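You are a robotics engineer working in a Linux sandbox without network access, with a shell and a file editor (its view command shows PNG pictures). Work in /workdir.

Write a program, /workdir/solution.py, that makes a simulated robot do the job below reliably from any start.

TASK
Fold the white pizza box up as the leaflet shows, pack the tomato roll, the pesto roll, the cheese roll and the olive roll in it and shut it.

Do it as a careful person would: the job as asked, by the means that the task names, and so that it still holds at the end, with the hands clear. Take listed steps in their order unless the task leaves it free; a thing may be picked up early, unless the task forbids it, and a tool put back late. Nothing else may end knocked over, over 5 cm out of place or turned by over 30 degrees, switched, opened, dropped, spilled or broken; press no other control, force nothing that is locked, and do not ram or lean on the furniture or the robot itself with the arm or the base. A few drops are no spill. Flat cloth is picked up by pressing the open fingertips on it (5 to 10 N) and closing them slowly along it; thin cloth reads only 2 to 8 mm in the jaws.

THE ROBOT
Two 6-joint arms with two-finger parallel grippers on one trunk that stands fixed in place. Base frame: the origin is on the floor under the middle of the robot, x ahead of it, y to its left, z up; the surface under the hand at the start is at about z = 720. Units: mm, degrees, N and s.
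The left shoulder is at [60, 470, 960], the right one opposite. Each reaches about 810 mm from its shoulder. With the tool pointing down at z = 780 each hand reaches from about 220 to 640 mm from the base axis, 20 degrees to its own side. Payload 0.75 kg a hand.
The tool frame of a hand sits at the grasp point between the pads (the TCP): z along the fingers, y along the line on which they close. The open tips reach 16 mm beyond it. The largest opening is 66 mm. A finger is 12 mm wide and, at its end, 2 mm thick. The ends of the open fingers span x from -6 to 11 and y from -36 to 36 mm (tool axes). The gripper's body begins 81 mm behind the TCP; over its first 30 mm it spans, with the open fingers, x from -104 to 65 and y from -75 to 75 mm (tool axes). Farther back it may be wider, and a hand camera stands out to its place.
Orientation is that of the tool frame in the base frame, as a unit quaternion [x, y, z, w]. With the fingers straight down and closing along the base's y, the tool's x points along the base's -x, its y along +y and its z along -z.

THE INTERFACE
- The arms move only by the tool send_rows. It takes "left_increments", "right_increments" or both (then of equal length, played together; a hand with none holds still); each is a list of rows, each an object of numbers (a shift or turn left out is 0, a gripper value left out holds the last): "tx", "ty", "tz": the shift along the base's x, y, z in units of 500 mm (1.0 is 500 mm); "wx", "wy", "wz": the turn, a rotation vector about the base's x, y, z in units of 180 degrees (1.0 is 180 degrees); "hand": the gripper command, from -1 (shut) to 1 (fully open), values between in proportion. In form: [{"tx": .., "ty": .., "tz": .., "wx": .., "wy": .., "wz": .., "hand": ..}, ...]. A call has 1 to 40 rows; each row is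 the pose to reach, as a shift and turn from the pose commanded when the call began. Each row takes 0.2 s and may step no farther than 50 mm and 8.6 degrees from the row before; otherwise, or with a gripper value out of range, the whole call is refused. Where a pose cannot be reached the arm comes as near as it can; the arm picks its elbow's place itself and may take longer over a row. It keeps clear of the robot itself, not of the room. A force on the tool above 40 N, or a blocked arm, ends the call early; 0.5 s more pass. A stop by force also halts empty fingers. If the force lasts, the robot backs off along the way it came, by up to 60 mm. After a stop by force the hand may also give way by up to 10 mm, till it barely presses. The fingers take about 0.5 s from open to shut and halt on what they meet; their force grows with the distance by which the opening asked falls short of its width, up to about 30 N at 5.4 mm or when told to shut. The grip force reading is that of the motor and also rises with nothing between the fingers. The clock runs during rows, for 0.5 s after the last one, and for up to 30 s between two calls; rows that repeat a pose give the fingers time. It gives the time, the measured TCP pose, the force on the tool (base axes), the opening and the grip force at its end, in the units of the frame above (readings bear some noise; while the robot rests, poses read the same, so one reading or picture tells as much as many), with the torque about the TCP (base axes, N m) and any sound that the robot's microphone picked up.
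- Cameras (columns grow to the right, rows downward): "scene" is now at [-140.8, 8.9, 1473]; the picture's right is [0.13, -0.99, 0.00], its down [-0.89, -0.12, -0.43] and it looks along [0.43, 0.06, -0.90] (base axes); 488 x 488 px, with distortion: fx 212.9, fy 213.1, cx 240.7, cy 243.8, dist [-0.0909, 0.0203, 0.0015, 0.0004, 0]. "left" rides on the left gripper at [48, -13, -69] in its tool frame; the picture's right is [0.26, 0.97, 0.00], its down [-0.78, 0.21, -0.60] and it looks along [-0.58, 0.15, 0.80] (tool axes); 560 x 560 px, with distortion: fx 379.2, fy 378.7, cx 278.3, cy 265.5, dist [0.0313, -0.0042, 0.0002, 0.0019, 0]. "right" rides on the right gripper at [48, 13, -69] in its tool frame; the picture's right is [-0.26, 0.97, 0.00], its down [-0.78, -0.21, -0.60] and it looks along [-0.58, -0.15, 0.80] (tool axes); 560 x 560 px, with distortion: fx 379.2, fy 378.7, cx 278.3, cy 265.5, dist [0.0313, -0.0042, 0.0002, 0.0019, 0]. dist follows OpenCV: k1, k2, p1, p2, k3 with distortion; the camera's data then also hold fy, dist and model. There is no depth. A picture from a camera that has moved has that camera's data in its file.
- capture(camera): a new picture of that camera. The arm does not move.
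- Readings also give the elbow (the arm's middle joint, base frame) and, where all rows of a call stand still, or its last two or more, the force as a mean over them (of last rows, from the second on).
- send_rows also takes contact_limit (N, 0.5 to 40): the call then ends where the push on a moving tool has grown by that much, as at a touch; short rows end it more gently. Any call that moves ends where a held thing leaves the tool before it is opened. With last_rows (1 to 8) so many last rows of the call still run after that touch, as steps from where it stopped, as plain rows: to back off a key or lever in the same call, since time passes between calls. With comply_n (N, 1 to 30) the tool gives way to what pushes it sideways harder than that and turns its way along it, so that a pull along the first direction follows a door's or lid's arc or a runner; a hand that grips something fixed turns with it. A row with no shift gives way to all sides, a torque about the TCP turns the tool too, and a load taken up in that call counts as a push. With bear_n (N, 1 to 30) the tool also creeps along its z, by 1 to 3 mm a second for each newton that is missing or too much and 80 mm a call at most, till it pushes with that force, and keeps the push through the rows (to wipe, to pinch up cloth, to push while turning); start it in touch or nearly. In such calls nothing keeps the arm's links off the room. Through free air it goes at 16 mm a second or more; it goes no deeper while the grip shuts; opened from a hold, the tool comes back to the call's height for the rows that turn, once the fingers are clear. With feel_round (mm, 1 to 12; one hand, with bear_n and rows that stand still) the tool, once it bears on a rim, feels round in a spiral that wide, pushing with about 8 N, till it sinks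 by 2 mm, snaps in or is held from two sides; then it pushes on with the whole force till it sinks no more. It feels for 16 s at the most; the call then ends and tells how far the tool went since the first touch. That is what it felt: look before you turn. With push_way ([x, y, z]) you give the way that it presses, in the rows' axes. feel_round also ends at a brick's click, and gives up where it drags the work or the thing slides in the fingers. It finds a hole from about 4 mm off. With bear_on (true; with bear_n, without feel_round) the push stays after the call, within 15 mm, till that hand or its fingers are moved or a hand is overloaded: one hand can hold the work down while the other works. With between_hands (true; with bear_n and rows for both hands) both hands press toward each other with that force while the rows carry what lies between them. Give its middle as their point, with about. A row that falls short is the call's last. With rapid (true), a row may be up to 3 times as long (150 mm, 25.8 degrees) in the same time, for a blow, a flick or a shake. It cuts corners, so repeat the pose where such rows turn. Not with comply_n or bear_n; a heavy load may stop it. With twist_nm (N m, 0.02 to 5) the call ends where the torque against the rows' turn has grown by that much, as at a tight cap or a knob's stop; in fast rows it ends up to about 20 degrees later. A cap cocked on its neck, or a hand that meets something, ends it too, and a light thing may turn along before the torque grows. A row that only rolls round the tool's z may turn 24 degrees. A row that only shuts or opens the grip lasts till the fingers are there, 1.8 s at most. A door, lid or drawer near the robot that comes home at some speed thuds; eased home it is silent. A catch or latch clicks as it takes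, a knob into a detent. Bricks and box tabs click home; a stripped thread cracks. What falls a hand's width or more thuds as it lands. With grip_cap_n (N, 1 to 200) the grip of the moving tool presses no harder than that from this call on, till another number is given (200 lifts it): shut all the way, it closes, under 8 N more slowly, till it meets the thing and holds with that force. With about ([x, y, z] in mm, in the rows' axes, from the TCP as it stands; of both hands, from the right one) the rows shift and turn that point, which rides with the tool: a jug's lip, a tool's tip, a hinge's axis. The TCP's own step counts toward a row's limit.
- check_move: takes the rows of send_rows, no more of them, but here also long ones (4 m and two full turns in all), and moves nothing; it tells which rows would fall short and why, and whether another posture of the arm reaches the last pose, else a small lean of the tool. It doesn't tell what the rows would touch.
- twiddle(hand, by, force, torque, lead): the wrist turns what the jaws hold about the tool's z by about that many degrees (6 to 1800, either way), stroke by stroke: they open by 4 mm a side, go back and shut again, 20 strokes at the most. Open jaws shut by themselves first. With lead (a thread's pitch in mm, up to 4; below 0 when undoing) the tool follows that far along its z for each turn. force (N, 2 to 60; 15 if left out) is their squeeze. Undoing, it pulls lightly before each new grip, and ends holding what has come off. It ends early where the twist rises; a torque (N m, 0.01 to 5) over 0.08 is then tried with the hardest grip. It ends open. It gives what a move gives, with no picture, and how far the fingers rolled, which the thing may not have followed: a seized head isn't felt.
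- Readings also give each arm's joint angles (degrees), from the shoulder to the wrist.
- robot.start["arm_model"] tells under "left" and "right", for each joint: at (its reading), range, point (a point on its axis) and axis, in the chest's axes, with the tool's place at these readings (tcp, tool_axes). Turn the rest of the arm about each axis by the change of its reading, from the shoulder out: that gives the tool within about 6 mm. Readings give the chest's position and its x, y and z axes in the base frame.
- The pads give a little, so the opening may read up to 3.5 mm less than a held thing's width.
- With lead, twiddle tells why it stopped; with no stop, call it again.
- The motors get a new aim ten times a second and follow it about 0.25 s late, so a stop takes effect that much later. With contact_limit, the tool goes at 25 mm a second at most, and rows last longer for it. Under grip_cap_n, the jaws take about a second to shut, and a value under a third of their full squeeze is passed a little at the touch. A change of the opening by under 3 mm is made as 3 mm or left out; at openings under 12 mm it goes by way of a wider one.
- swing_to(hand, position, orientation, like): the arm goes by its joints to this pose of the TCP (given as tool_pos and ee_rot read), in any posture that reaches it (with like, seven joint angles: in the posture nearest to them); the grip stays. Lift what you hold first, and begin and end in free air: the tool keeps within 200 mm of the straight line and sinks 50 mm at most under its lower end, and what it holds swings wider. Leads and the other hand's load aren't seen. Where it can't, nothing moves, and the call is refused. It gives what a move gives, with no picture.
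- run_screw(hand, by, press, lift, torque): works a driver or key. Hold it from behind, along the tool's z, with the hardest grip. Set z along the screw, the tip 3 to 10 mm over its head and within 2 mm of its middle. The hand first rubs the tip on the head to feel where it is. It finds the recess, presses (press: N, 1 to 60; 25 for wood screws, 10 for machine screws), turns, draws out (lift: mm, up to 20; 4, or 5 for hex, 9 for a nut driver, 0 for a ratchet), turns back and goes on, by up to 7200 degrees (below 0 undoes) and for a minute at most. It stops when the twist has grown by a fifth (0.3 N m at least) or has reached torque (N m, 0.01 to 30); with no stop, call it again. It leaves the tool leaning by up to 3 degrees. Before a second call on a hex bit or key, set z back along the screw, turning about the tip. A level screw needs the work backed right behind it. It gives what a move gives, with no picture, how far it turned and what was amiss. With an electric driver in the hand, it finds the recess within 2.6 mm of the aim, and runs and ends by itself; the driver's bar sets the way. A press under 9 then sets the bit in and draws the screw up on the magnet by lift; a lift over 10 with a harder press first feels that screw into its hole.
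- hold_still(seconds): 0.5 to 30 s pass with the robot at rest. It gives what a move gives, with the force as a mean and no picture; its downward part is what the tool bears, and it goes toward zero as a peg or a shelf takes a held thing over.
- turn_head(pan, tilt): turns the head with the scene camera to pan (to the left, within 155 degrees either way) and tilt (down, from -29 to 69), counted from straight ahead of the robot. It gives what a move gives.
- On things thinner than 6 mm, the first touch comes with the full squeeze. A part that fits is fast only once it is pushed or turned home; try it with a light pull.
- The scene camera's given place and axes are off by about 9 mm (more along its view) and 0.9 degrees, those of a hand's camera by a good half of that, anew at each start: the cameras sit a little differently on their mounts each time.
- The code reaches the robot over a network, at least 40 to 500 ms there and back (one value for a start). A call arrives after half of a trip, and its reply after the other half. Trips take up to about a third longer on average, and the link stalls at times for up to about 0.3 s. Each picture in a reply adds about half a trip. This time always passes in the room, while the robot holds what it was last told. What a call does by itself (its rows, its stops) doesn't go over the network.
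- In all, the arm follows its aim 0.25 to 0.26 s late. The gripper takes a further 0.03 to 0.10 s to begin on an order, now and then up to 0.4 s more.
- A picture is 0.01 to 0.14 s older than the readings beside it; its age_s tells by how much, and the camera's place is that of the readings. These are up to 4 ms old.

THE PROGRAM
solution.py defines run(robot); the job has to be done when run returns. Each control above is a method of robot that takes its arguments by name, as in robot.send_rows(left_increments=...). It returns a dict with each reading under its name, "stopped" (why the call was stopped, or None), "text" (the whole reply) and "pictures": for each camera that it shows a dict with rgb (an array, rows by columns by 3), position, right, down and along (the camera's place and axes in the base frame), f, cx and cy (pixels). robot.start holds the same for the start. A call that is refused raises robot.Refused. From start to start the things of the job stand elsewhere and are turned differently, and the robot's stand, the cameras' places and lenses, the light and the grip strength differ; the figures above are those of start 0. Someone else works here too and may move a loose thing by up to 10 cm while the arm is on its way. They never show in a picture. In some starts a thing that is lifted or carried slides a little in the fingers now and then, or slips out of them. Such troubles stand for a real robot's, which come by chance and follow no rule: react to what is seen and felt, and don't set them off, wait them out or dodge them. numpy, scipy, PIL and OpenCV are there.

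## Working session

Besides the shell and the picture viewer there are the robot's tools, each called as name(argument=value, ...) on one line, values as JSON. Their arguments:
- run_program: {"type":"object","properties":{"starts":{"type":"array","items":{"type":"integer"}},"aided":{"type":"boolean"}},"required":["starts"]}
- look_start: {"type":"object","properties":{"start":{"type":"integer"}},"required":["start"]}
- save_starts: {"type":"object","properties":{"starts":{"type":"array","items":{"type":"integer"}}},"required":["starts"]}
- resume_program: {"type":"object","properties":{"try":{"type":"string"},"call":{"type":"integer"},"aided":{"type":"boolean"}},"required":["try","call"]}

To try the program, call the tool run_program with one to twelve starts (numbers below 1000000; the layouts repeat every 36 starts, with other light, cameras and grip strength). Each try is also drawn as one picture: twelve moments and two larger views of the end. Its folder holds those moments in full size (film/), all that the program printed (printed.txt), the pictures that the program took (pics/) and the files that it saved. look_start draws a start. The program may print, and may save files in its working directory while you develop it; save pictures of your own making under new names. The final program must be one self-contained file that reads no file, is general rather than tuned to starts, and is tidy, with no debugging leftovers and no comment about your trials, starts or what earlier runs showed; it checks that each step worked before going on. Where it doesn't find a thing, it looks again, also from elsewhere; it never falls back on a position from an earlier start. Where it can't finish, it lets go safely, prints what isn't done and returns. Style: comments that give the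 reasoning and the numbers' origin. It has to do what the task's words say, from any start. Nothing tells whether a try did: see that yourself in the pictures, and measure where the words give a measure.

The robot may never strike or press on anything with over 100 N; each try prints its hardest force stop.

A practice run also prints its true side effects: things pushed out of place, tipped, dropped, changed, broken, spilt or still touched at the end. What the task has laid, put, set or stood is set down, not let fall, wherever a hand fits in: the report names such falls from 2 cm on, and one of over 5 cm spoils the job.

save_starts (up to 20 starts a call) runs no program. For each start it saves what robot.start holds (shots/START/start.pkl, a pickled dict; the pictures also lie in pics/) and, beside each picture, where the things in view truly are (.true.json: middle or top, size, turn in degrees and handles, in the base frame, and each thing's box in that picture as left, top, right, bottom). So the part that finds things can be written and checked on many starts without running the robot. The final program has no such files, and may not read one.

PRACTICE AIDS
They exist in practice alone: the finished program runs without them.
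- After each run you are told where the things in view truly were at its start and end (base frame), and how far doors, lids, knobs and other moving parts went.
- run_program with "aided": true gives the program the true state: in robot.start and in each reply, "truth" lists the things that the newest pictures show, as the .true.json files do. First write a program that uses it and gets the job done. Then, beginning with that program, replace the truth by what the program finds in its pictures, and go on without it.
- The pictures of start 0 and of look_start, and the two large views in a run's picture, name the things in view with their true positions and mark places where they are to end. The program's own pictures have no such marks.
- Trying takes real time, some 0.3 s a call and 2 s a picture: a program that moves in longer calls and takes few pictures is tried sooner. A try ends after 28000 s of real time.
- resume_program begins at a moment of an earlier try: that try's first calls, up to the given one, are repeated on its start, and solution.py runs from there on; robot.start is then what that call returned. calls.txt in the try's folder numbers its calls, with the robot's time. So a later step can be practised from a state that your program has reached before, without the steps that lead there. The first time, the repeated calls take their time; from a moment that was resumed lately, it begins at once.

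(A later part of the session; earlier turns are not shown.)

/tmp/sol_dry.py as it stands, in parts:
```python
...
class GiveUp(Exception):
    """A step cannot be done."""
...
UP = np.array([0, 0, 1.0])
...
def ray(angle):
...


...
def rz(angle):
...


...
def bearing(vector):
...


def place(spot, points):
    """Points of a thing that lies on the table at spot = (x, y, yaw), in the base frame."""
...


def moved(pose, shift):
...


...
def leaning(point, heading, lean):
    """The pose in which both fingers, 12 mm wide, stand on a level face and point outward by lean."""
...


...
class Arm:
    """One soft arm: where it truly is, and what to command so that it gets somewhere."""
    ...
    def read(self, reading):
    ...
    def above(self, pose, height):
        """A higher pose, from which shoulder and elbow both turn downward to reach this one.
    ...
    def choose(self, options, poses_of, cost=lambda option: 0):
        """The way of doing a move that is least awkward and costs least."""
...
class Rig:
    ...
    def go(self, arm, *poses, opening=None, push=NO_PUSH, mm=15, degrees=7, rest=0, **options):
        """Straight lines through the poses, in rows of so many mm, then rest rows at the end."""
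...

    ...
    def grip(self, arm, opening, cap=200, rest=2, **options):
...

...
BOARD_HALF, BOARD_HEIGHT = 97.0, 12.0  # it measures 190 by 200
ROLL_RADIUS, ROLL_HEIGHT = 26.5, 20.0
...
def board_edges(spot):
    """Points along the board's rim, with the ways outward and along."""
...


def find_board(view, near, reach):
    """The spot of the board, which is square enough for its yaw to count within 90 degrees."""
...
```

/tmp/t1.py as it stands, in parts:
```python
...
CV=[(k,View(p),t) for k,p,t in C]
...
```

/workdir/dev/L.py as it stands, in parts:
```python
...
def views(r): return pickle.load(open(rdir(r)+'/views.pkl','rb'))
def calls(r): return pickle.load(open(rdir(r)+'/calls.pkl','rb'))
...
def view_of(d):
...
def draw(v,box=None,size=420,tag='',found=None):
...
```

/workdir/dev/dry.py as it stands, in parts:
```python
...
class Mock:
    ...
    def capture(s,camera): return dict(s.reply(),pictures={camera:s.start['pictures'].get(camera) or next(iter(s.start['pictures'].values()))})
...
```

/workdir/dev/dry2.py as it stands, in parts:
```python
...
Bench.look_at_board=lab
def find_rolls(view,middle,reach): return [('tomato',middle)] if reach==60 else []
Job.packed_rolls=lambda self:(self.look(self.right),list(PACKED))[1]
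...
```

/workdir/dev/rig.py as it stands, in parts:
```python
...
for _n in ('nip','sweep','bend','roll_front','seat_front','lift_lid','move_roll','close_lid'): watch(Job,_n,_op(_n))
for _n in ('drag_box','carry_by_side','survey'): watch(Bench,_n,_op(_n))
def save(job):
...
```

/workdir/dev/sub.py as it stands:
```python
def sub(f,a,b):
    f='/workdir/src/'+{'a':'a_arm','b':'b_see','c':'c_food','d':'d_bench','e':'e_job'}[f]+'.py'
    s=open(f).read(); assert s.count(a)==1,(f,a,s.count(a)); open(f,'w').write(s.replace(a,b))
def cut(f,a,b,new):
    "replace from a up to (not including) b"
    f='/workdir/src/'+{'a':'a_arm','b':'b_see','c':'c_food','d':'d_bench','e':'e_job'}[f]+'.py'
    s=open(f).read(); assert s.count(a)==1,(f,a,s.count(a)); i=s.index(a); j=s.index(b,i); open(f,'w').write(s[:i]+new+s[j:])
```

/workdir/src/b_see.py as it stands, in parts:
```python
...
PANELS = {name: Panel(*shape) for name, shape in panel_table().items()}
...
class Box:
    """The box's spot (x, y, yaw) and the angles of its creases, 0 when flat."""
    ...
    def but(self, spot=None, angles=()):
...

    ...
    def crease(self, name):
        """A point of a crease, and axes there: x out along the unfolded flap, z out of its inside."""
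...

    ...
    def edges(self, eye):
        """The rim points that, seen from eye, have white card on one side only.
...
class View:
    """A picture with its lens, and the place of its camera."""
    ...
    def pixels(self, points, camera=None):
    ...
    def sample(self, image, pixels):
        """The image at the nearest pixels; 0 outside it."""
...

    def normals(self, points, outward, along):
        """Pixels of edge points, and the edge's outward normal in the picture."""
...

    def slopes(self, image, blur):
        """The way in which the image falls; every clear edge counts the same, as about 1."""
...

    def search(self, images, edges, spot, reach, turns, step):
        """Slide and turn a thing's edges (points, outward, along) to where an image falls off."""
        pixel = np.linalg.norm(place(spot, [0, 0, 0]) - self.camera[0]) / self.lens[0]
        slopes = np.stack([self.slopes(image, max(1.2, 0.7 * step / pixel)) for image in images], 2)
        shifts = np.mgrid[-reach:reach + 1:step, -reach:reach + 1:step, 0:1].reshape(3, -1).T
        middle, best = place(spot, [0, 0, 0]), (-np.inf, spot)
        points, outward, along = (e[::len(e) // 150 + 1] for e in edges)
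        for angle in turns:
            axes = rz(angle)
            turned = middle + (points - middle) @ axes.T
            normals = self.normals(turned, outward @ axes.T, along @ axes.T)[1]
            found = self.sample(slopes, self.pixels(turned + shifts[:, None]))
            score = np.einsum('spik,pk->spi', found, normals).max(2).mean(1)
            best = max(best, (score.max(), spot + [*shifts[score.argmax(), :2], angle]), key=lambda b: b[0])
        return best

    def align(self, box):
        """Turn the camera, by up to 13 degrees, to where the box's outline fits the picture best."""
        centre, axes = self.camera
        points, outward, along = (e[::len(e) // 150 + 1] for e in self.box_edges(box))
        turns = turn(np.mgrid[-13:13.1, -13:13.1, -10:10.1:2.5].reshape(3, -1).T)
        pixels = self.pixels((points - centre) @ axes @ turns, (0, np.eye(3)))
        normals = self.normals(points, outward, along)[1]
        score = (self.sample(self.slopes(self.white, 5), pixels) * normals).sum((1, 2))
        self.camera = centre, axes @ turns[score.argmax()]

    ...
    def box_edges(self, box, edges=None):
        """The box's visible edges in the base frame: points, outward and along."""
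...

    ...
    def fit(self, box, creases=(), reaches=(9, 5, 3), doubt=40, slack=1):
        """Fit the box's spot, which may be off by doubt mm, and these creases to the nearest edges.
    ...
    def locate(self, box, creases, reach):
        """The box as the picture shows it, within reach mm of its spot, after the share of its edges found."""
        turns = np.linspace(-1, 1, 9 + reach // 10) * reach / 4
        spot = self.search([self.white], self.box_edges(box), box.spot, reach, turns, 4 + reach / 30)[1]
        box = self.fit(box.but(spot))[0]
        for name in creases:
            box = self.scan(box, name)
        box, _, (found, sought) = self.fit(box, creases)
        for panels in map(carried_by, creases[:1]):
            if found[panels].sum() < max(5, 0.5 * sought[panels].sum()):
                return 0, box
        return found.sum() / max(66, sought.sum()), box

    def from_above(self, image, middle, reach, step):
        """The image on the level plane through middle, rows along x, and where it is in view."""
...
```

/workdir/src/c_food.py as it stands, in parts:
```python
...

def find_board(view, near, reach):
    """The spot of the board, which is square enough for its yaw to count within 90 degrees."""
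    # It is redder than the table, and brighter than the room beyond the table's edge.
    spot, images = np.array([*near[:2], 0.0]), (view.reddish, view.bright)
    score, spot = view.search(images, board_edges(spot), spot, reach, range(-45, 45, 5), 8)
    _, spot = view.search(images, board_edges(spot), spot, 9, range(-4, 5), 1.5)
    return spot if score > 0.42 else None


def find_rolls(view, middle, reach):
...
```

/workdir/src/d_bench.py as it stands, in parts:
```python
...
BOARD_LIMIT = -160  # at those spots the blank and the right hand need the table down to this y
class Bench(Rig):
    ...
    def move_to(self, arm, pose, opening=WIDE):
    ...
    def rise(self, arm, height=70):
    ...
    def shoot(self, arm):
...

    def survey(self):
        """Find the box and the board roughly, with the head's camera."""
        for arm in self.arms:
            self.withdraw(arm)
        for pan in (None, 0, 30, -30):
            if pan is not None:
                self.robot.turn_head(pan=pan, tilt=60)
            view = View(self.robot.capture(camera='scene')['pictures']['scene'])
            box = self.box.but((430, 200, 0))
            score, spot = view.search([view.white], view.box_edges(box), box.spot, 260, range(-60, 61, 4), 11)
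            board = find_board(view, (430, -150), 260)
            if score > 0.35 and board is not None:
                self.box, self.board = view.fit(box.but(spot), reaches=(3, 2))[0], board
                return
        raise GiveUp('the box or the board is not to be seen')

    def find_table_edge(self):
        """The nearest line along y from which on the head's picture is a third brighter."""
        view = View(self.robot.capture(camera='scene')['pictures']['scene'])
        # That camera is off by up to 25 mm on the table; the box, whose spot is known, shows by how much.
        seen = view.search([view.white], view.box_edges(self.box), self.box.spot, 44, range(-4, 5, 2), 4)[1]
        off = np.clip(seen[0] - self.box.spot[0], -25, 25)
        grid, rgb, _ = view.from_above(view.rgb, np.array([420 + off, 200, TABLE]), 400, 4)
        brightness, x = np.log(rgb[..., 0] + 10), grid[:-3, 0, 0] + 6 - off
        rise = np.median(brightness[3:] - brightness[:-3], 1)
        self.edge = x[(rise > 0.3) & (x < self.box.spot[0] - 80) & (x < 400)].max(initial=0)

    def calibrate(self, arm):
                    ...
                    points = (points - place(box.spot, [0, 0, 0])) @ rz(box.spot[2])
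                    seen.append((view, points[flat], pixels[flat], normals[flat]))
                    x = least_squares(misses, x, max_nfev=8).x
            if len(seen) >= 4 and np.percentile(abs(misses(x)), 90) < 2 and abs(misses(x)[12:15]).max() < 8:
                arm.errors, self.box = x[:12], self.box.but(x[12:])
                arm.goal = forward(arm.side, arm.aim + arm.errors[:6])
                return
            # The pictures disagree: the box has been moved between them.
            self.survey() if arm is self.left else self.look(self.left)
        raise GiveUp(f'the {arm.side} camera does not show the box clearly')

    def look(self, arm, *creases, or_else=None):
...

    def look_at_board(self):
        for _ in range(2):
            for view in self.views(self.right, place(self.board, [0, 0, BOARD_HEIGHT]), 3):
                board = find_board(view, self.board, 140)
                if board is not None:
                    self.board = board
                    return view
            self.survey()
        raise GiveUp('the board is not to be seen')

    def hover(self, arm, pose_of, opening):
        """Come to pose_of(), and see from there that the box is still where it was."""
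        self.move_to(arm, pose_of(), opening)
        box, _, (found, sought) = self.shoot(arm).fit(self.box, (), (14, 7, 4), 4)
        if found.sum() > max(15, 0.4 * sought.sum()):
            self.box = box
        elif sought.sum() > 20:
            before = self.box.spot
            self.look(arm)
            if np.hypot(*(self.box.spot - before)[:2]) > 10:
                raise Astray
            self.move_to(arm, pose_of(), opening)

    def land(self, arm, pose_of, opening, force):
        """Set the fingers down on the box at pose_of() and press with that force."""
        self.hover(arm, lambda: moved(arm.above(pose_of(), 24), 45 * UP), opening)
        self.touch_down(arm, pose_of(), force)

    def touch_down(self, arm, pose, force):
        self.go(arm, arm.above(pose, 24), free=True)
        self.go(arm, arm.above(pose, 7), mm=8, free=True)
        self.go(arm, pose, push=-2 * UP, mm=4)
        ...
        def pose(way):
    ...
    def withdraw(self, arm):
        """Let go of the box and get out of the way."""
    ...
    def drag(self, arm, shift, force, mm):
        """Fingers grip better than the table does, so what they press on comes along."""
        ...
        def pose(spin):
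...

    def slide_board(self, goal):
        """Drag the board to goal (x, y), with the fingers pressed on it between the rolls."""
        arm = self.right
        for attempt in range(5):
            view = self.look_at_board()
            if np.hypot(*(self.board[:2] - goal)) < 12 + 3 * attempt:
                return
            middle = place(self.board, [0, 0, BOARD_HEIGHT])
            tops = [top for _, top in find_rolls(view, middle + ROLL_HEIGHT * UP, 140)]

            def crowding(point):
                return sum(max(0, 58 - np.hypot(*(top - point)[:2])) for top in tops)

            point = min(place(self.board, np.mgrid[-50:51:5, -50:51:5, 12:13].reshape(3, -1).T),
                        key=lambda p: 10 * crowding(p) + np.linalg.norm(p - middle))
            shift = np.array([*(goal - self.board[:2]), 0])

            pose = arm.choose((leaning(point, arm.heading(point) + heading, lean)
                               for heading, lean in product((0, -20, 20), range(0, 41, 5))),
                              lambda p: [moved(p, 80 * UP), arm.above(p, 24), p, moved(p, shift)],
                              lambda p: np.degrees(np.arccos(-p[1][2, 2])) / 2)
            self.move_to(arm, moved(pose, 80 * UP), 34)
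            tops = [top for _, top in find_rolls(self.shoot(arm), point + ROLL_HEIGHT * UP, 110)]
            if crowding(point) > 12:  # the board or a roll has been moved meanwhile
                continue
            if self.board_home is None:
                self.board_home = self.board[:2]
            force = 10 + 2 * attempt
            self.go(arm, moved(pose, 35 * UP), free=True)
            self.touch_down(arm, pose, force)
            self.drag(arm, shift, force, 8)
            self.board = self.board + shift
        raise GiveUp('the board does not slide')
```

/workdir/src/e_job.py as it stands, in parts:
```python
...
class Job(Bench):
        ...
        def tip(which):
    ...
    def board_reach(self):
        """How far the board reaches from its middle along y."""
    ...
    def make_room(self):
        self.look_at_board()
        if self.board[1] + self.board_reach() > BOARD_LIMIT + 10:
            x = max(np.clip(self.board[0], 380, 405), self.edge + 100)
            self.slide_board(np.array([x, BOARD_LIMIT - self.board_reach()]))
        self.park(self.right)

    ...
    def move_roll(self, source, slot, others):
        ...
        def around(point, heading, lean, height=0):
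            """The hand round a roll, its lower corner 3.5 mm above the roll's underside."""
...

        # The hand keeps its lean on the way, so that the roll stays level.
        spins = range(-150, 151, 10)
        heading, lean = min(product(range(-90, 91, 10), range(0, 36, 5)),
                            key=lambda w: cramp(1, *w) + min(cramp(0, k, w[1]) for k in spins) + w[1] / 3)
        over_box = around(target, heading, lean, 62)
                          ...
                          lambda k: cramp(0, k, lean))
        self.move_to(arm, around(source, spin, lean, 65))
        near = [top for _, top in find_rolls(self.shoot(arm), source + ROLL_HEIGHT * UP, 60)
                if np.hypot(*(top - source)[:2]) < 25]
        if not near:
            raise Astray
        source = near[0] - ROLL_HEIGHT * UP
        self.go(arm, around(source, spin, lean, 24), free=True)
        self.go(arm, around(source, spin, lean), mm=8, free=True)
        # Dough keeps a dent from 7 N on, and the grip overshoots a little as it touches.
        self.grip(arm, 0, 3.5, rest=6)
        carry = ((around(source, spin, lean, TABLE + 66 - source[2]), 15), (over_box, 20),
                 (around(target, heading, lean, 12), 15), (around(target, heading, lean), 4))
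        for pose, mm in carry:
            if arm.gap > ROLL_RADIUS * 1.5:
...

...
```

```bash
cd /workdir && cat > /tmp/t2.py <<'E'
src=open('/tmp/t1.py').read(); exec(src[:src.index('def f0')])
def smap(v,img,spot,reach,step,blurmm,wide=0):
    pixel = np.linalg.norm(place(spot, [0, 0, 0]) - v.camera[0]) / v.lens[0]
    sl=v.slopes(img,max(1.2,blurmm/pixel))
    shifts = np.mgrid[-reach:reach + 1:step, -reach:reach + 1:step, 0:1].reshape(3, -1).T
    out=[]
    for a in range(-45,45,5):
        s=np.array([*spot[:2],a]); p,o,al=board_edges(s); n=v.normals(p,o,al)[1]
        f=np.einsum('spk,pk->sp',v.sample(sl,v.pixels(p+shifts[:,None])),n)
        sides=f.reshape(len(f),4,-1).mean(2)
        sc=sides.mean(1) if not wide else np.sqrt(np.maximum(sides,0)+.05).mean(1)**2
        out.append(np.c_[sc,s+shifts*[1,1,0]])
    return np.vstack(out)
for name,img,blur,wide in [('red5',lambda v:v.reddish,5,0),('red5w',lambda v:v.reddish,5,1),('red3.5',lambda v:v.reddish,3.5,0),('.7red5',lambda v:.7*v.reddish,5,0),('1.5red3.5',lambda v:1.5*v.reddish,3.5,0),('clip',lambda v:np.clip(v.reddish,np.median(v.reddish[v.open]),2.2)*1.4,4,0)]:
  for nm,D in (('hand',U),('scene',CV)):
    M=[]
    for tag,v,t in D:
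        if '567' in str(tag): continue
        o=smap(v,img(v),np.array([*t[:2]+3,0]),140 if nm=='hand' else 280,7,blur,wide); e=o[:,1:]-t; e[:,2]=(e[:,2]+45)%90-45
        d=np.hypot(*e[:,:2].T)
        good=(d<(15 if nm=='hand' else 45))&(abs(e[:,2])<6); far=(d>(28 if nm=='hand' else 60))|(abs(e[:,2])>12)
        M.append([o[good,0].max(),o[far,0].max(),o[d>100,0].max()])
    M=np.array(M)
    with np.printoptions(precision=2): print(name,nm,'ratio',np.sort(M[:,0]/M[:,1])[:5],'true',np.sort(M[:,0])[:3],'false>100',np.sort(M[:,2])[-3:])
E
python3 /tmp/t2.py
```

```text
red5 hand ratio [0.97 1.01 1.35 1.36 1.37] true [0.39 0.42 0.43] false>100 [0.44 0.45 0.45]
red5 scene ratio [1.   1.12 1.25 1.26 1.27] true [0.51 0.59 0.6 ] false>100 [0.49 0.54 0.55]
red5w hand ratio [0.88 0.94 1.21 1.22 1.22] true [0.4  0.41 0.42] false>100 [0.47 0.47 0.48]
red5w scene ratio [0.93 1.11 1.23 1.25 1.28] true [0.51 0.61 0.64] false>100 [0.51 0.54 0.59]
red3.5 hand ratio [1.32 1.35 1.37 1.42 1.42] true [0.38 0.4  0.42] false>100 [0.41 0.41 0.41]
red3.5 scene ratio [1.   1.11 1.21 1.25 1.32] true [0.51 0.54 0.57] false>100 [0.49 0.51 0.54]
.7red5 hand ratio [1.04 1.04 1.22 1.28 1.32] true [0.31 0.34 0.34] false>100 [0.37 0.37 0.39]
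.7red5 scene ratio [0.86 1.02 1.03 1.11 1.12] true [0.38 0.42 0.46] false>100 [0.46 0.46 0.48]
1.5red3.5 hand ratio [1.12 1.2  1.2  1.31 1.32] true [0.42 0.43 0.44] false>100 [0.49 0.5  0.51]
1.5red3.5 scene ratio [1.08 1.25 1.27 1.28 1.3 ] true [0.63 0.64 0.7 ] false>100 [0.56 0.59 0.61]
clip hand ratio [1.18 1.2  1.39 1.4  1.44] true [0.42 0.44 0.45] false>100 [0.45 0.45 0.45]
clip scene ratio [1.08 1.29 1.3  1.31 1.31] true [0.61 0.64 0.68] false>100 [0.49 0.49 0.5 ]
```

```bash
cd /workdir && cat > /tmp/t2.py <<'E'
src=open('/tmp/t1.py').read(); exec(src[:src.index('def f0')])
def smap(v,spot,reach,lo,dl,band,inner,step=3):
    grid,red,clear=v.from_above(v.reddish,place(spot,[0,0,8]),reach+160,step)
    b=(np.clip((red-np.median(v.reddish[v.open])-lo)/dl,0,1)*2-1)*clear
    xy=np.moveaxis(np.mgrid[-162:163:step,-162:163:step],0,2); out=[]
    for a in range(-45,45,5):
        d=abs(xy@rz(a)[:2,:2]).max(2)-BOARD_HALF
        i=(d<0)&(d>-inner); o=(d>0)&(d<band)
        k=i/i.sum()-o/o.sum()
        sc=cv2.filter2D(b.astype(np.float32),-1,k/2,borderType=cv2.BORDER_CONSTANT)
        out.append(np.c_[sc.ravel(),grid[...,:2].reshape(-1,2),np.full(sc.size,a)])
    return np.vstack(out)
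for par in [(.1,.35,15,15),(.1,.35,15,97),(.15,.3,25,25),(0,.5,12,12),(.2,.2,15,20),(0,.6,20,97)]:
  for nm,D in (('hand',U),('scene',CV)):
    M=[]
    for tag,v,t in D:
        if '567' in str(tag): continue
        o=smap(v,np.array([*t[:2]+3,0]),140 if nm=='hand' else 280,*par); e=o[:,1:]-t; e[:,2]=(e[:,2]+45)%90-45
        d=np.hypot(*e[:,:2].T)
        good=(d<(15 if nm=='hand' else 45))&(abs(e[:,2])<6); far=(d>(28 if nm=='hand' else 60))|(abs(e[:,2])>12)
        M.append([o[good,0].max(),o[far,0].max(),o[d>100,0].max(),*e[o[:,0].argmax()]])
    M=np.array(M)
    with np.printoptions(precision=2): print(par,nm,'ratio',np.sort(M[:,0]/M[:,1])[:5],'true',np.sort(M[:,0])[:3],'false>100',np.sort(M[:,2])[-3:],np.sqrt((M[:,3:]**2).mean(0)))
E
python3 /tmp/t2.py
```

```text
(0.1, 0.35, 15, 15) hand ratio [1.07 1.16 1.23 1.27 1.31] true [0.25 0.28 0.29] false>100 [0.28 0.29 0.36] [5.97 4.43 2.29]
(0.1, 0.35, 15, 15) scene ratio [0.21 0.4  0.43 0.46 0.47] true [0.07 0.11 0.12] false>100 [0.35 0.36 0.38] [181.34  88.77  19.56]
(0.1, 0.35, 15, 97) hand ratio [0.87 0.89 0.91 0.92 0.94] true [0.21 0.23 0.24] false>100 [0.23 0.24 0.27] [20.82 15.92  8.89]
(0.1, 0.35, 15, 97) scene ratio [0.23 0.36 0.44 0.46 0.46] true [0.09 0.14 0.15] false>100 [0.42 0.46 0.49] [179.78  79.49  20.77]
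(0.15, 0.3, 25, 25) hand ratio [1.   1.12 1.19 1.21 1.22] true [0.25 0.27 0.27] false>100 [0.26 0.27 0.34] [7.39 5.35 8.54]
(0.15, 0.3, 25, 25) scene ratio [0.35 0.42 0.56 0.58 0.58] true [0.13 0.15 0.15] false>100 [0.37 0.38 0.38] [137.51  84.55  16.51]
(0, 0.5, 12, 12) hand ratio [1.11 1.18 1.23 1.24 1.33] true [0.24 0.26 0.27] false>100 [0.25 0.25 0.31] [6.68 5.29 2.48]
(0, 0.5, 12, 12) scene ratio [0.23 0.37 0.39 0.39 0.41] true [0.07 0.09 0.1 ] false>100 [0.31 0.32 0.32] [203.07  90.62  21.6 ]
(0.2, 0.2, 15, 20) hand ratio [1.03 1.04 1.09 1.15 1.21] true [0.26 0.27 0.29] false>100 [0.32 0.33 0.34] [6.22 5.   2.29]
(0.2, 0.2, 15, 20) scene ratio [0.21 0.36 0.52 0.54 0.55] true [0.08 0.13 0.14] false>100 [0.38 0.39 0.39] [150.03  89.91  18.1 ]
(0, 0.6, 20, 97) hand ratio [0.86 0.88 0.88 0.92 0.92] true [0.18 0.19 0.19] false>100 [0.2  0.21 0.26] [16.46 15.39 13.41]
(0, 0.6, 20, 97) scene ratio [0.37 0.5  0.5  0.52 0.53] true [0.15 0.16 0.16] false>100 [0.39 0.42 0.46] [139.81  76.75  20.53]
```

```bash
cd /workdir && cat > /tmp/t3.py <<'E'
exec(open('/workdir/dev/L.py').read())
for run in ('083:111','080:127','078:127'):
    V=views(run); e=[d for d in V if d['side']=='right'][-1]['errors']
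    for n,k,f,stack,r,T in calls(run):
        if 'move_roll' in stack and k!='capture':
            arm=Arm.__new__(Arm); arm.side='right'; arm.errors=e; arm.read(r)
            print(n,f"{arm.tip()[2]-720:.1f}/{np.degrees(np.arccos(-arm.pose()[1][2,2])):.0f}",end=' | ')
    print()
E
python3 /tmp/t3.py; cat runs/083_start40/printed.txt | tail -22 | cut -c1-1200
```

```text
556 83.1/30 | 558 41.7/30 | 559 19.3/30 | 560 18.2/30 | 561 72.8/30 | 562 72.5/30 | 563 21.7/30 | 564 15.5/31 | 565 15.0/31 | 566 88.1/31 | 574 81.7/15 | 576 41.2/15 | 577 16.8/15 | 578 16.0/15 | 579 72.2/15 | 580 70.6/15 | 581 20.7/15 | 582 10.6/15 | 583 10.9/15 | 584 82.6/15 | 592 82.0/15 | 594 41.6/15 | 595 17.9/15 | 596 17.2/15 | 597 71.4/15 | 598 70.8/15 | 599 19.1/15 | 600 11.4/15 | 601 9.8/15 | 602 81.5/15 | 610 80.8/0 | 612 38.6/0 | 613 15.2/0 | 614 14.4/0 | 615 69.3/0 | 616 70.0/0 | 617 18.8/0 | 618 7.2/0 | 619 7.0/0 | 620 78.5/0 | 
684 72.4/30 | 686 32.9/30 | 687 9.1/30 | 688 9.4/30 | 689 72.6/30 | 690 71.4/30 | 691 22.0/30 | 692 10.5/30 | 693 11.3/30 | 694 82.8/30 | 700 81.0/15 | 702 41.3/15 | 703 17.4/15 | 704 17.5/15 | 705 70.5/15 | 706 71.9/15 | 707 18.6/14 | 708 10.2/15 | 709 11.0/16 | 710 82.3/15 | 716 81.2/10 | 718 41.5/10 | 719 16.8/10 | 720 16.0/10 | 721 71.7/10 | 722 70.2/10 | 723 17.6/10 | 724 9.2/10 | 725 9.3/11 | 726 80.1/10 | 732 79.8/0 | 734 39.5/0 | 735 15.2/0 | 736 14.2/0 | 737 69.3/0 | 738 69.0/0 | 739 19.5/0 | 740 7.9/0 | 741 7.8/0 | 742 77.7/0 | 
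668 82.5/30 | 670 41.6/30 | 671 18.8/30 | 672 17.7/30 | 673 73.1/30 | 674 72.6/30 | 675 21.1/30 | 676 12.1/30 | 677 11.5/30 | 678 83.3/30 | 684 79.4/15 | 686 40.1/15 | 687 16.1/15 | 688 16.6/15 | 689 71.0/15 | 690 70.9/15 | 691 70.5/15 | 692 138.8/15 | 698 68.2/15 | 700 28.5/15 | 701 10.8/15 | 702 10.6/16 | 703 71.0/15 | 704 71.8/15 | 705 140.5/15 | 711 69.3/15 | 713 28.7/15 | 714 10.6/15 | 715 10.5/16 | 716 70.5/15 | 717 71.6/15 | 718 141.3/15 | 724 68.7/15 | 726 28.4/15 | 727 10.5/15 | 728 10.7/16 | 729 71.9/15 | 730 73.9/15 | 731 143.7/15 | 737 67.7/15 | 739 28.9/15 | 740 10.6/15 | 741 10.6/16 | 742 70.6/15 | 743 70.1/15 | 744 70.0/15 | 745 139.9/15 | 751 70.3/15 | 753 28.9/15 | 754 10.6/15 | 755 10.7/16 | 756 72.4/15 | 757 73.3/15 | 758 141.7/15 | 764 69.2/15 | 766 28.0/15 | 767 10.8/16 | 768 10.8/16 | 769 71.2/15 | 770 73.0/15 | 771 143.1/15 | 777 68.3/15 | 779 29.1/15 | 780 10.7/15 | 781 10.6/16 | 782 71.0/15 | 783 72.6/15 | 784 142.3/15 | 790 69.6/15 | 792 29.0/15 | 793 10.7/15 | 794 10.7/16 | 795 72.9/15 | 796 73.5/15 | 797 145.5/16 | 
 36board [454. -71. -22.] [450.0, -78.0]; 38board [450. -82. -22.] [450.0, -78.0]; 49board [ 406. -271.  -21.] [401.0, -275.0]; 60board [ 400. -288.  -20.] [398.0, -285.0];
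== make_room ck61 t106 [400.0, 264.0] y-30 
 63lookl [1 4 0]; drag_box(F20) 74lookl [1 4 0]; nip(F35 max14) 90lookl [2 5 0] FS14/14; drag_box(F19) 101lookl [1 4 0]; sweep(F29 max152) 117lookl [2 5 0] FS90/90 FFE-6/-20 FBE-20/-20; carry_by_side(F25) 130lookl [1 5 0];  ! 141 ['fold', 'nip'] stopped in row 16 (left hand): the force on the tool passed  []
 nip(F34 max10) 146lookl [0 4 0] NS8/10;  ! 157 ['fold', 'nip'] stopped in row 17 (left hand): the force on the tool passed  []
 nip(F35 max18) 162lookl [0 5 1] NS16/18; carry_by_side(F26) 172lookl [1 5 0];  ! 183 ['fold', 'sweep'] stopped in row 29 (left hand): the force on the tool passed  []
 sweep(F25 max141) 189lookl [0 5 0] NS83/83 NFE4/-1 NBE-0/-1;
== raise_sides ck191 t382 [423.0, 222.0] y-1 FS86 FFE-20 FBE-20 NS83 NFE-1 NBE-1
 carry_by_side(F22) 201lookl [0 5 0]; 208lookr [-2  0  0]; 217lookl [-1  2  1]; bend(F23 max154) 227lookl [-1  5  1] NFE87/88; bend(F22 max158) 238lookl [-1  5  0] NBE88/88; 249lookl [ 1  5 -1]; bend(F19 max150) 259lookl [-1  6  0] FFE88/88; bend(F18 max156) 271lookl [-2  6  0] FBE88/88;
== turn_in_ears ck273 t578 [403.0, 248.0] y2 FS89 FFE88 FBE88 NS82 NFE88 NBE88
 carry_by_side(F20) 283lookl [-1  5  0]; nip(F35 max27) 299lookl [0 4 0] IW7/9; nip(F35 max40) 315lookl [ 5  5 -1] IW15/18; carry_by_side(F17) 327lookl [1 5 0]; 342cal [ 0.6  0.   0.1 -1.2 -0.3 -3.2] [417.3  75.8   0.6];
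== start_inner_wall ck342 t700 [418.0, 74.0] y0 IW18 FS86 FFE88 NS83 NFE88 NBE88
  ! 355 ['lock_front', 'roll_front'] stopped in row 3 (right hand): the held thing left the tool; []
 roll_front(F32)  ! 377 ['land', 'touch_down']  ['heard: click, click']
 seat_front(F30) 384lookl [2 4 0] FW89/90;
== lock_front ck384 t780 [415.0, 74.0] y0 FW90 WT82 IW97 FS89 FFE90 FBE88 NS89 NFE90 NBE88
  ! 397 ['fold', 'nip'] stopped in row 2 (left hand): the force on the tool passed i []
 nip(F35 max36) 400lookl [0 4 0] LF16/nan; 407lookl [11  5  1]; lift_lid(F25 max0) 417lookl [9 5 1] BW33/34 L1/nan LF16/nan;
== raise_back ck417 t855 [423.0, 38.0] y0 FW90 WT82 IW98 BW34 FS89 FFE90 FBE90 NS89 NFE90 NBE90
 420lookl [10  4  1]; bend(F21 max154) 436lookl [2 7 0] FWG89/nan; 439lookl [1 4 0]; 447lookl [11  5  1]; survey(F9) 460lookl [-1  7  0] NWG-5/0; 464lookr [6 1 1]; 471lookl [10  8  1]; bend(F20 max145) 482lookl [5 3 0] NWG64/86; 486lookl [10  7  0]; bend(F21 max146) 498lookl [-1  6  0] NWG57/87; 502lookl [11  6  1]; 504lookl [6 5 1] NWG63/87; 508lookl [11  8  0]; bend(F19 max147) 520lookl [-1  5  0] NWG56/88; 524lookl [11  7  1]; 526lookl [6 4 0] NWG63/88; 530lookl [11  7  0]; bend(F20 max149) 542lookl [-4  6  0] NWG93/89; 545lookl [10  5  1]; 547lookl [2 7 0] LF-12/-5 BW34/nan; bend(F24 max130) 558lookl [-4  7  0] LF79/76;
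== fold_lid_flaps ck562 t1212 [412.0, 11.0] y0 BW36 L-1 LF76 FWG87 NWG89
 564lookr [5 1 1]; 567board [788. 114.  12.] [398.0, -285.0];
FAILED 577 GiveUp('only 0 of the rolls are in the box') ['pack:1628'] [412.0, 11.0] y0 FW90 WT80 IW100 L-1 LF76 FS89 NS89 NWG89
```

```bash
cd /workdir && cat > /tmp/e.py <<'E'
exec(open('/workdir/dev/sub.py').read())
cut('b','    def search(self','    def align(self','''    def search(self, image, edges, spot, reach, turns, step):
        """Slide and turn a thing's edges (points, outward, along) to where the image falls off."""
        middle, best = place(spot, [0, 0, 0]), (-np.inf, spot)
        pixel = np.linalg.norm(middle - self.camera[0]) / self.lens[0]
        slopes = self.slopes(image, max(1.2, 0.65 * step / pixel))
        shifts = np.mgrid[-reach:reach + 1:step, -reach:reach + 1:step, 0:1].reshape(3, -1).T
        points, outward, along = (e[::len(e) // 150 + 1] for e in edges)
        for angle in turns:
            axes = rz(angle)
            turned = middle + (points - middle) @ axes.T
            normals = self.normals(turned, outward @ axes.T, along @ axes.T)[1]
            score = (self.sample(slopes, self.pixels(turned + shifts[:, None])) * normals).sum(2).mean(1)
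            best = max(best, (score.max(), spot + [*shifts[score.argmax(), :2], angle]), key=lambda b: b[0])
        return best

''')
sub('b','self.search([self.white],','self.search(self.white,')
cut('c','def find_board','def find_rolls','''def find_board(view, near, reach):
    """How clearly the board shows, and its spot; it is so square that its yaw counts within 90 degrees."""
    # It is redder than the table. Whatever is less red than most of the picture counts as table.
    spot, image = np.array([*near[:2], 0.0]), 1.4 * np.clip(view.reddish, np.median(view.reddish[view.open]), 2.2)
    score, spot = view.search(image, board_edges(spot), spot, reach, range(-45, 45, 5), 6)
    return score, view.search(image, board_edges(spot), spot, 9, range(-4, 5), 3)[1]


''')
cut('d','    def survey(self)','    def find_table_edge','''    def head_views(self):
        for arm in self.arms:
            self.withdraw(arm)
        for pan in (None, 0, 30, -30):
            if pan is not None:
                self.robot.turn_head(pan=pan, tilt=60)
            yield View(self.robot.capture(camera='scene')['pictures']['scene'])

    def survey_box(self):
        """Find the box roughly, with the head's camera."""
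        box = self.box.but((430, 200, 0))
        for view in self.head_views():
            score, spot = view.search(view.white, view.box_edges(box), box.spot, 260, range(-60, 61, 4), 11)
            if score > 0.35:
                self.box = view.fit(box.but(spot), reaches=(3, 2))[0]
                return
        raise GiveUp('the box is not to be seen')

    def survey_board(self):
        best = 0, None
        for view in self.head_views():
            best = max(best, find_board(view, (430, -150), 240), key=lambda b: b[0])
            if best[0] > 0.55:  # other things score up to 0.5
                break
        self.board = best[1]

''')
sub('d','view.search([view.white], view.box_edges(self.box)','view.search(view.white, view.box_edges(self.box)')
sub('d','self.survey() if arm is self.left','self.survey_box() if arm is self.left')
sub('d','''                        return
            self.survey()
        raise GiveUp(f'the {(creases''','''                        return
            self.survey_box()
        raise GiveUp(f'the {(creases''')
cut('d','    def look_at_board','    def hover','''    def look_at_board(self):
        """One clear picture of the board will do, or two dim ones that agree."""
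        spots = []
        for _ in range(3):
            for view in self.views(self.right, place(self.board, [0, 0, BOARD_HEIGHT]), 3):
                score, spot = find_board(view, self.board, 140)
                if score > 0.55 or score > 0.35 and any(np.hypot(*(spot - old)[:2]) < 15 for old in spots):
                    self.board = spot
                    return view
                spots.append(spot)
            self.survey_board()
        raise GiveUp('the board is not to be seen')

''')
sub('d','''        self.touch_down(arm, pose_of(), force)

    def touch_down(self, arm, pose, force):
        self.go(arm, arm.above(pose, 24), free=True)
''','''        self.go(arm, arm.above(pose_of(), 24), free=True)
        self.touch_down(arm, pose_of(), force)

    def feel_down(self, arm, pose):
        """Lower the fingers to 9 mm under the rolls' tops; one in their way gets 5 N at most."""
        self.go(arm, pose, mm=5, free=True)
        if arm.pose()[0][2] > pose[0][2] + 5:
            self.rise(arm)
            raise Astray

    def touch_down(self, arm, pose, force):
''')
s=open('/workdir/src/d_bench.py').read()
s=s[:s.index('    def slide_board')]+'''    def slide_board(self, goal):
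        for attempt in range(7):
            view = self.look_at_board()
            if np.hypot(*(self.board - goal)[:2]) < 14 + 3 * attempt:
                return
            with suppress(Astray):
                self.drag_board(goal, view, min(10 + 2 * attempt, 16))
        raise GiveUp('the board does not slide')

    def drag_board(self, goal, view, force):
        """Drag the board to a spot, with the shut fingers pressed on it between the rolls."""
        arm, middle = self.right, place(self.board, [0, 0, BOARD_HEIGHT])
        shift = 1.04 * np.append((goal - self.board)[:2], 0)  # the fingers creep by that much
        tops = [top for _, top in find_rolls(view, middle + ROLL_HEIGHT * UP, 140)]
        heading, lean = arm.choose(
            ((arm.heading(middle) + k, lean) for k, lean in product((0, -20, 20), range(0, 36, 5))),
            lambda w: [leaning(middle + step, *w) for step in (80 * UP, [30, 30, 0], shift)], lambda w: w[1] / 2)
        # The board swings round till its middle trails the fingers, and that is how it is steered.
        steering = rz(bearing(shift) - ((goal - self.board)[2] + 45) % 90 + 45)

        def crowding(point):
            fingers = point[:2] - np.outer([0, ROLL_HEIGHT * np.tan(np.radians(lean))], ray(heading))
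            return sum(max(0, ROLL_RADIUS + 22 - np.hypot(*(top[:2] - fingers).T).min()) for top in tops)

        point = min(place(self.board, np.mgrid[-60:61:3, -60:61:3, 12:13].reshape(3, -1).T),
                    key=lambda p: 20 * crowding(p) + abs((p - middle) @ steering - [35, 0, 0]) @ [1, 4, 0])
        pose = leaning(point, heading, lean)
        self.move_to(arm, moved(pose, 80 * UP))
        for height in (65, 30):  # the board or a roll may be moved while the hand is on its way
            self.go(arm, arm.above(pose, height), free=True)
            tops = [top for _, top in find_rolls(self.shoot(arm), point + ROLL_HEIGHT * UP, 110)]
            if crowding(point) > 10:
                self.rise(arm)
                raise Astray
        self.grip(arm, 0)
        self.feel_down(arm, arm.above(pose, 11))
        if self.board_home is None:
            self.board_home = self.board
        self.touch_down(arm, pose, force)
        self.drag(arm, shift, force, 8)
        self.board = self.board + shift
'''
open('/workdir/src/d_bench.py','w').write(s)
sub('e','''        self.survey()
        for arm''','''        self.survey_box()
        self.survey_board()
        for arm''')
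sub('e','np.array([x, BOARD_LIMIT - self.board_reach()])','np.array([x, BOARD_LIMIT - self.board_reach(), self.board[2]])')
cut('e','''        self.move_to(arm, around(source, spin, lean, 65))''','''        # Dough keeps''','''        self.move_to(arm, around(source, spin, lean, 65))
        for height, reach in ((25, 25), (25, 8)):  # it may be moved while the hand is on its way
            near = [top for _, top in find_rolls(self.shoot(arm), source + ROLL_HEIGHT * UP, 60)
                    if np.hypot(*(top - source)[:2]) < reach]
            if not near:
                self.rise(arm, 40)
                raise Astray
            source = near[0] - ROLL_HEIGHT * UP
            self.go(arm, around(source, spin, lean, height), free=True)
        self.feel_down(arm, around(source, spin, lean, 7.5))
        self.go(arm, around(source, spin, lean), mm=5, free=True)
''')
sub('e','''        for height, reach in ((25, 25), (25, 8)):''','''        for reach in (25, 10):''')
sub('e','around(source, spin, lean, height), free=True)\n        self.feel','around(source, spin, lean, 25), free=True)\n        self.feel')
E
python3 /tmp/e.py; sed -i "s/'drag_box','carry_by_side','survey'/'drag_box','carry_by_side','survey_box','survey_board','drag_board'/" dev/rig.py
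cat > /tmp/t1.py <<'E'
exec(open('/workdir/dev/L.py').read())
V={d['n']:d for d in views('083:40')}
ims=[]
for n in (407,417,420,436,439,447,460,464,471,482,486,498,502,504,520,542):
    d=V[n]; v=view_of(d); T=d['truth']; b=T['']
    box=Box(d['spot'],d['angles'])
    nxt=V[min(k for k in V if k>n)]
    print(n,d['why'][-3:],d['q'],{k:round(a) for k,a in d['angles'].items() if k in('back wall','lid','lid flap','near wing','far wing','near side','far side')})
    ims.append(draw(v,Box(nxt['spot'],nxt['angles']),400,tag=n))
grid(ims)
E
python3 /tmp/t1.py
```

```text
407 ['slide', 'g', 'look'] [77.8 39.7 53.6 -8.4 86.  82.8] {'back wall': 0, 'lid': 0, 'lid flap': 16, 'far side': 90, 'far wing': 0, 'near side': 83, 'near wing': 0}
417 ['fold', 'g', 'look'] [68.7 30.1 80.  -8.6 69.2 82.8] {'back wall': 34, 'lid': 0, 'lid flap': 16, 'far side': 90, 'far wing': 0, 'near side': 83, 'near wing': 0}
420 ['slide', 'g', 'look'] [76.9 38.6 65.6 -8.6 74.8 80.2] {'back wall': 33, 'lid': 1, 'lid flap': 16, 'far side': 90, 'far wing': 0, 'near side': 83, 'near wing': 0}
436 ['fold', 'g', 'look'] [47.4 23.  68.9  6.7 89.4 68.1] {'back wall': 33, 'lid': 1, 'lid flap': 16, 'far side': 90, 'far wing': 88, 'near side': 83, 'near wing': 0}
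439 ['slide', 'g', 'look'] [52.6 30.4 71.6  2.4 83.4 -0.9] {'back wall': 33, 'lid': 1, 'lid flap': 16, 'far side': 90, 'far wing': 89, 'near side': 83, 'near wing': 0}
447 ['hover', 'g', 'look'] [65.3 25.5 87.5 -6.6 60.1 45.8] {'back wall': 33, 'lid': 1, 'lid flap': 16, 'far side': 90, 'far wing': 89, 'near side': 83, 'near wing': 0}
460 ['fold', 'g', 'look'] [ 45.8  -7.9 109.7   2.9  83.1   1.4] {'back wall': 33, 'lid': 1, 'lid flap': 16, 'far side': 90, 'far wing': 89, 'near side': 83, 'near wing': 0}
464 ['hover', 'g', 'look'] [54.8 39.6 55.2  1.7 90.5  7.7] {'back wall': 33, 'lid': 1, 'lid flap': 16, 'far side': 90, 'far wing': 89, 'near side': 83, 'near wing': -5}
471 ['hover', 'g', 'look'] [68.2 50.6 42.7 -8.2 84.8 75.8] {'back wall': 33, 'lid': 1, 'lid flap': 16, 'far side': 90, 'far wing': 89, 'near side': 83, 'near wing': -5}
482 ['fold', 'g', 'look'] [52.9 14.1 82.7  6.7 84.6 69.4] {'back wall': 33, 'lid': 1, 'lid flap': 16, 'far side': 90, 'far wing': 89, 'near side': 83, 'near wing': 88}
486 ['hover', 'g', 'look'] [68.3 51.3 41.5 -8.2 85.3 76.2] {'back wall': 33, 'lid': 1, 'lid flap': 16, 'far side': 90, 'far wing': 89, 'near side': 83, 'near wing': 64}
498 ['fold', 'g', 'look'] [ 44.1  -3.7 105.3   2.5  83.4   0.9] {'back wall': 33, 'lid': 1, 'lid flap': 16, 'far side': 90, 'far wing': 89, 'near side': 83, 'near wing': 88}
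502 ['hover', 'g', 'look'] [68.5 49.1 45.8 -7.8 83.4 76. ] {'back wall': 33, 'lid': 1, 'lid flap': 16, 'far side': 90, 'far wing': 89, 'near side': 83, 'near wing': 57}
504 ['fold', 'g', 'look'] [53.  15.  81.1  6.6 85.4 69.2] {'back wall': 33, 'lid': 1, 'lid flap': 16, 'far side': 90, 'far wing': 89, 'near side': 83, 'near wing': 57}
520 ['fold', 'g', 'look'] [ 44.4  -4.2 106.    2.4  83.4   1.3] {'back wall': 33, 'lid': 1, 'lid flap': 16, 'far side': 90, 'far wing': 89, 'near side': 83, 'near wing': 88}
542 ['fold', 'g', 'look'] [ 44.6  -4.5 106.2   2.5  83.2   1. ] {'back wall': 33, 'lid': 1, 'lid flap': 16, 'far side': 90, 'far wing': 89, 'near side': 83, 'near wing': 88}
```

View /workdir/v/a.png

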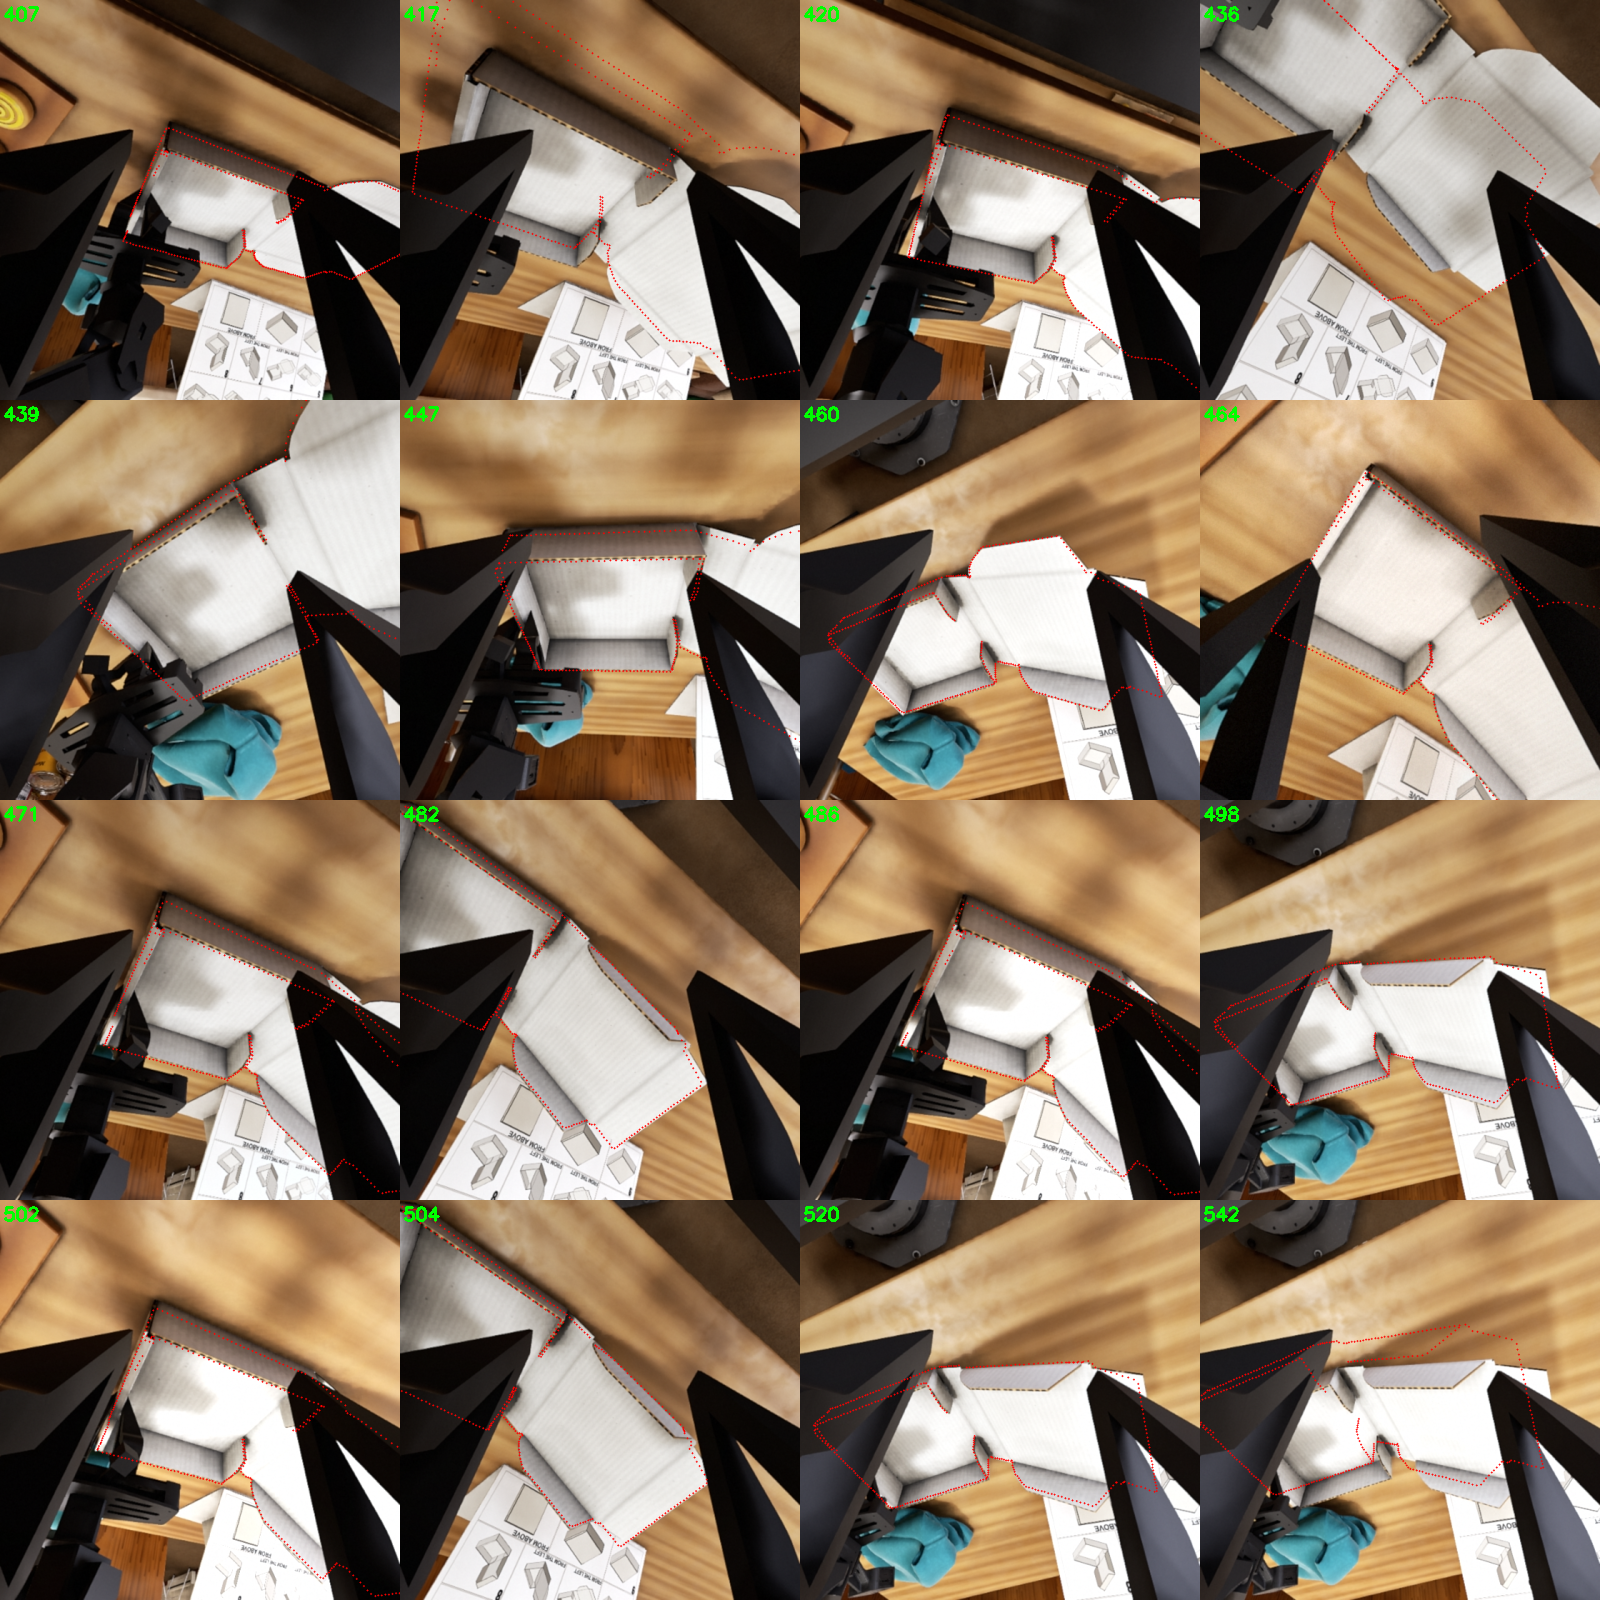

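```bash
cd /workdir && cat > /tmp/t1.py <<'E'
exec(open('/workdir/dev/L.py').read())
V={d['n']:d for d in views('083:40')}
ims=[]
for n in (482,498,520,504):
    d=V[n]; v=view_of(d); box=Box(d['spot'],d['angles']).but(angles={'near wing':88})
    spot = v.search(v.white, v.box_edges(box), box.spot, 20, np.linspace(-5,5,11), 4.6)[1]
    box=v.fit(box.but(spot))[0]
    sl=v.slopes(v.white,2.5); k=list(PANELS).index('near wing')
    for a in range(48,93,8):
        t=box.but(angles={'near wing':a}); e=t.edges(v.camera[0]); p,nn=v.normals(*v.box_edges(t,e)); s=(v.sample(sl,p)*nn).sum(1); o=v.sample(v.open,p)
        print(n,a,f'{s.sum()-.35*o.sum():.1f} wing {s[e[0]==k].sum():.1f}/{o[e[0]==k].sum()}',end=' | ')
    print()
    for a in (88,58):
        im=v.rgb[...,::-1].astype(np.uint8).copy(); t=box.but(angles={'near wing':a}); p=v.pixels(v.box_edges(t)[0]); c=v.pixels(t.crease('near wing')[0]).astype(int)
        x0,y0=np.clip(c-[150,130],0,300); im=cv2.resize(im[y0:y0+200,x0:x0+200],(400,400),interpolation=cv2.INTER_CUBIC)
        for q in (p-[x0,y0])*2+.5: cv2.circle(im,tuple(q.round().astype(int).tolist()),1,(0,0,255),-1)
        ims.append(im)
grid(ims)
E
python3 /tmp/t1.py
```

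```text
482 48 2.6 wing 0.5/38 | 482 56 5.2 wing 2.1/37 | 482 64 15.9 wing 11.1/31 | 482 72 53.1 wing 25.5/26 | 482 80 13.6 wing -14.1/26 | 482 88 48.7 wing 21.1/26 | 
498 48 21.2 wing 3.8/33 | 498 56 48.6 wing 29.0/29 | 498 64 59.4 wing 19.8/29 | 498 72 42.8 wing 3.2/29 | 498 80 35.9 wing -3.7/29 | 498 88 19.2 wing -20.4/29 | 
520 48 24.3 wing 4.5/32 | 520 56 51.9 wing 29.0/29 | 520 64 54.3 wing 12.6/29 | 520 72 43.4 wing 1.7/29 | 520 80 36.6 wing -5.1/29 | 520 88 26.7 wing -15.0/29 | 
504 48 16.2 wing 0.7/30 | 504 56 18.7 wing 3.7/33 | 504 64 31.6 wing 16.7/33 | 504 72 61.1 wing 23.6/27 | 504 80 25.9 wing -12.0/26 | 504 88 53.7 wing 15.8/26 | 
```

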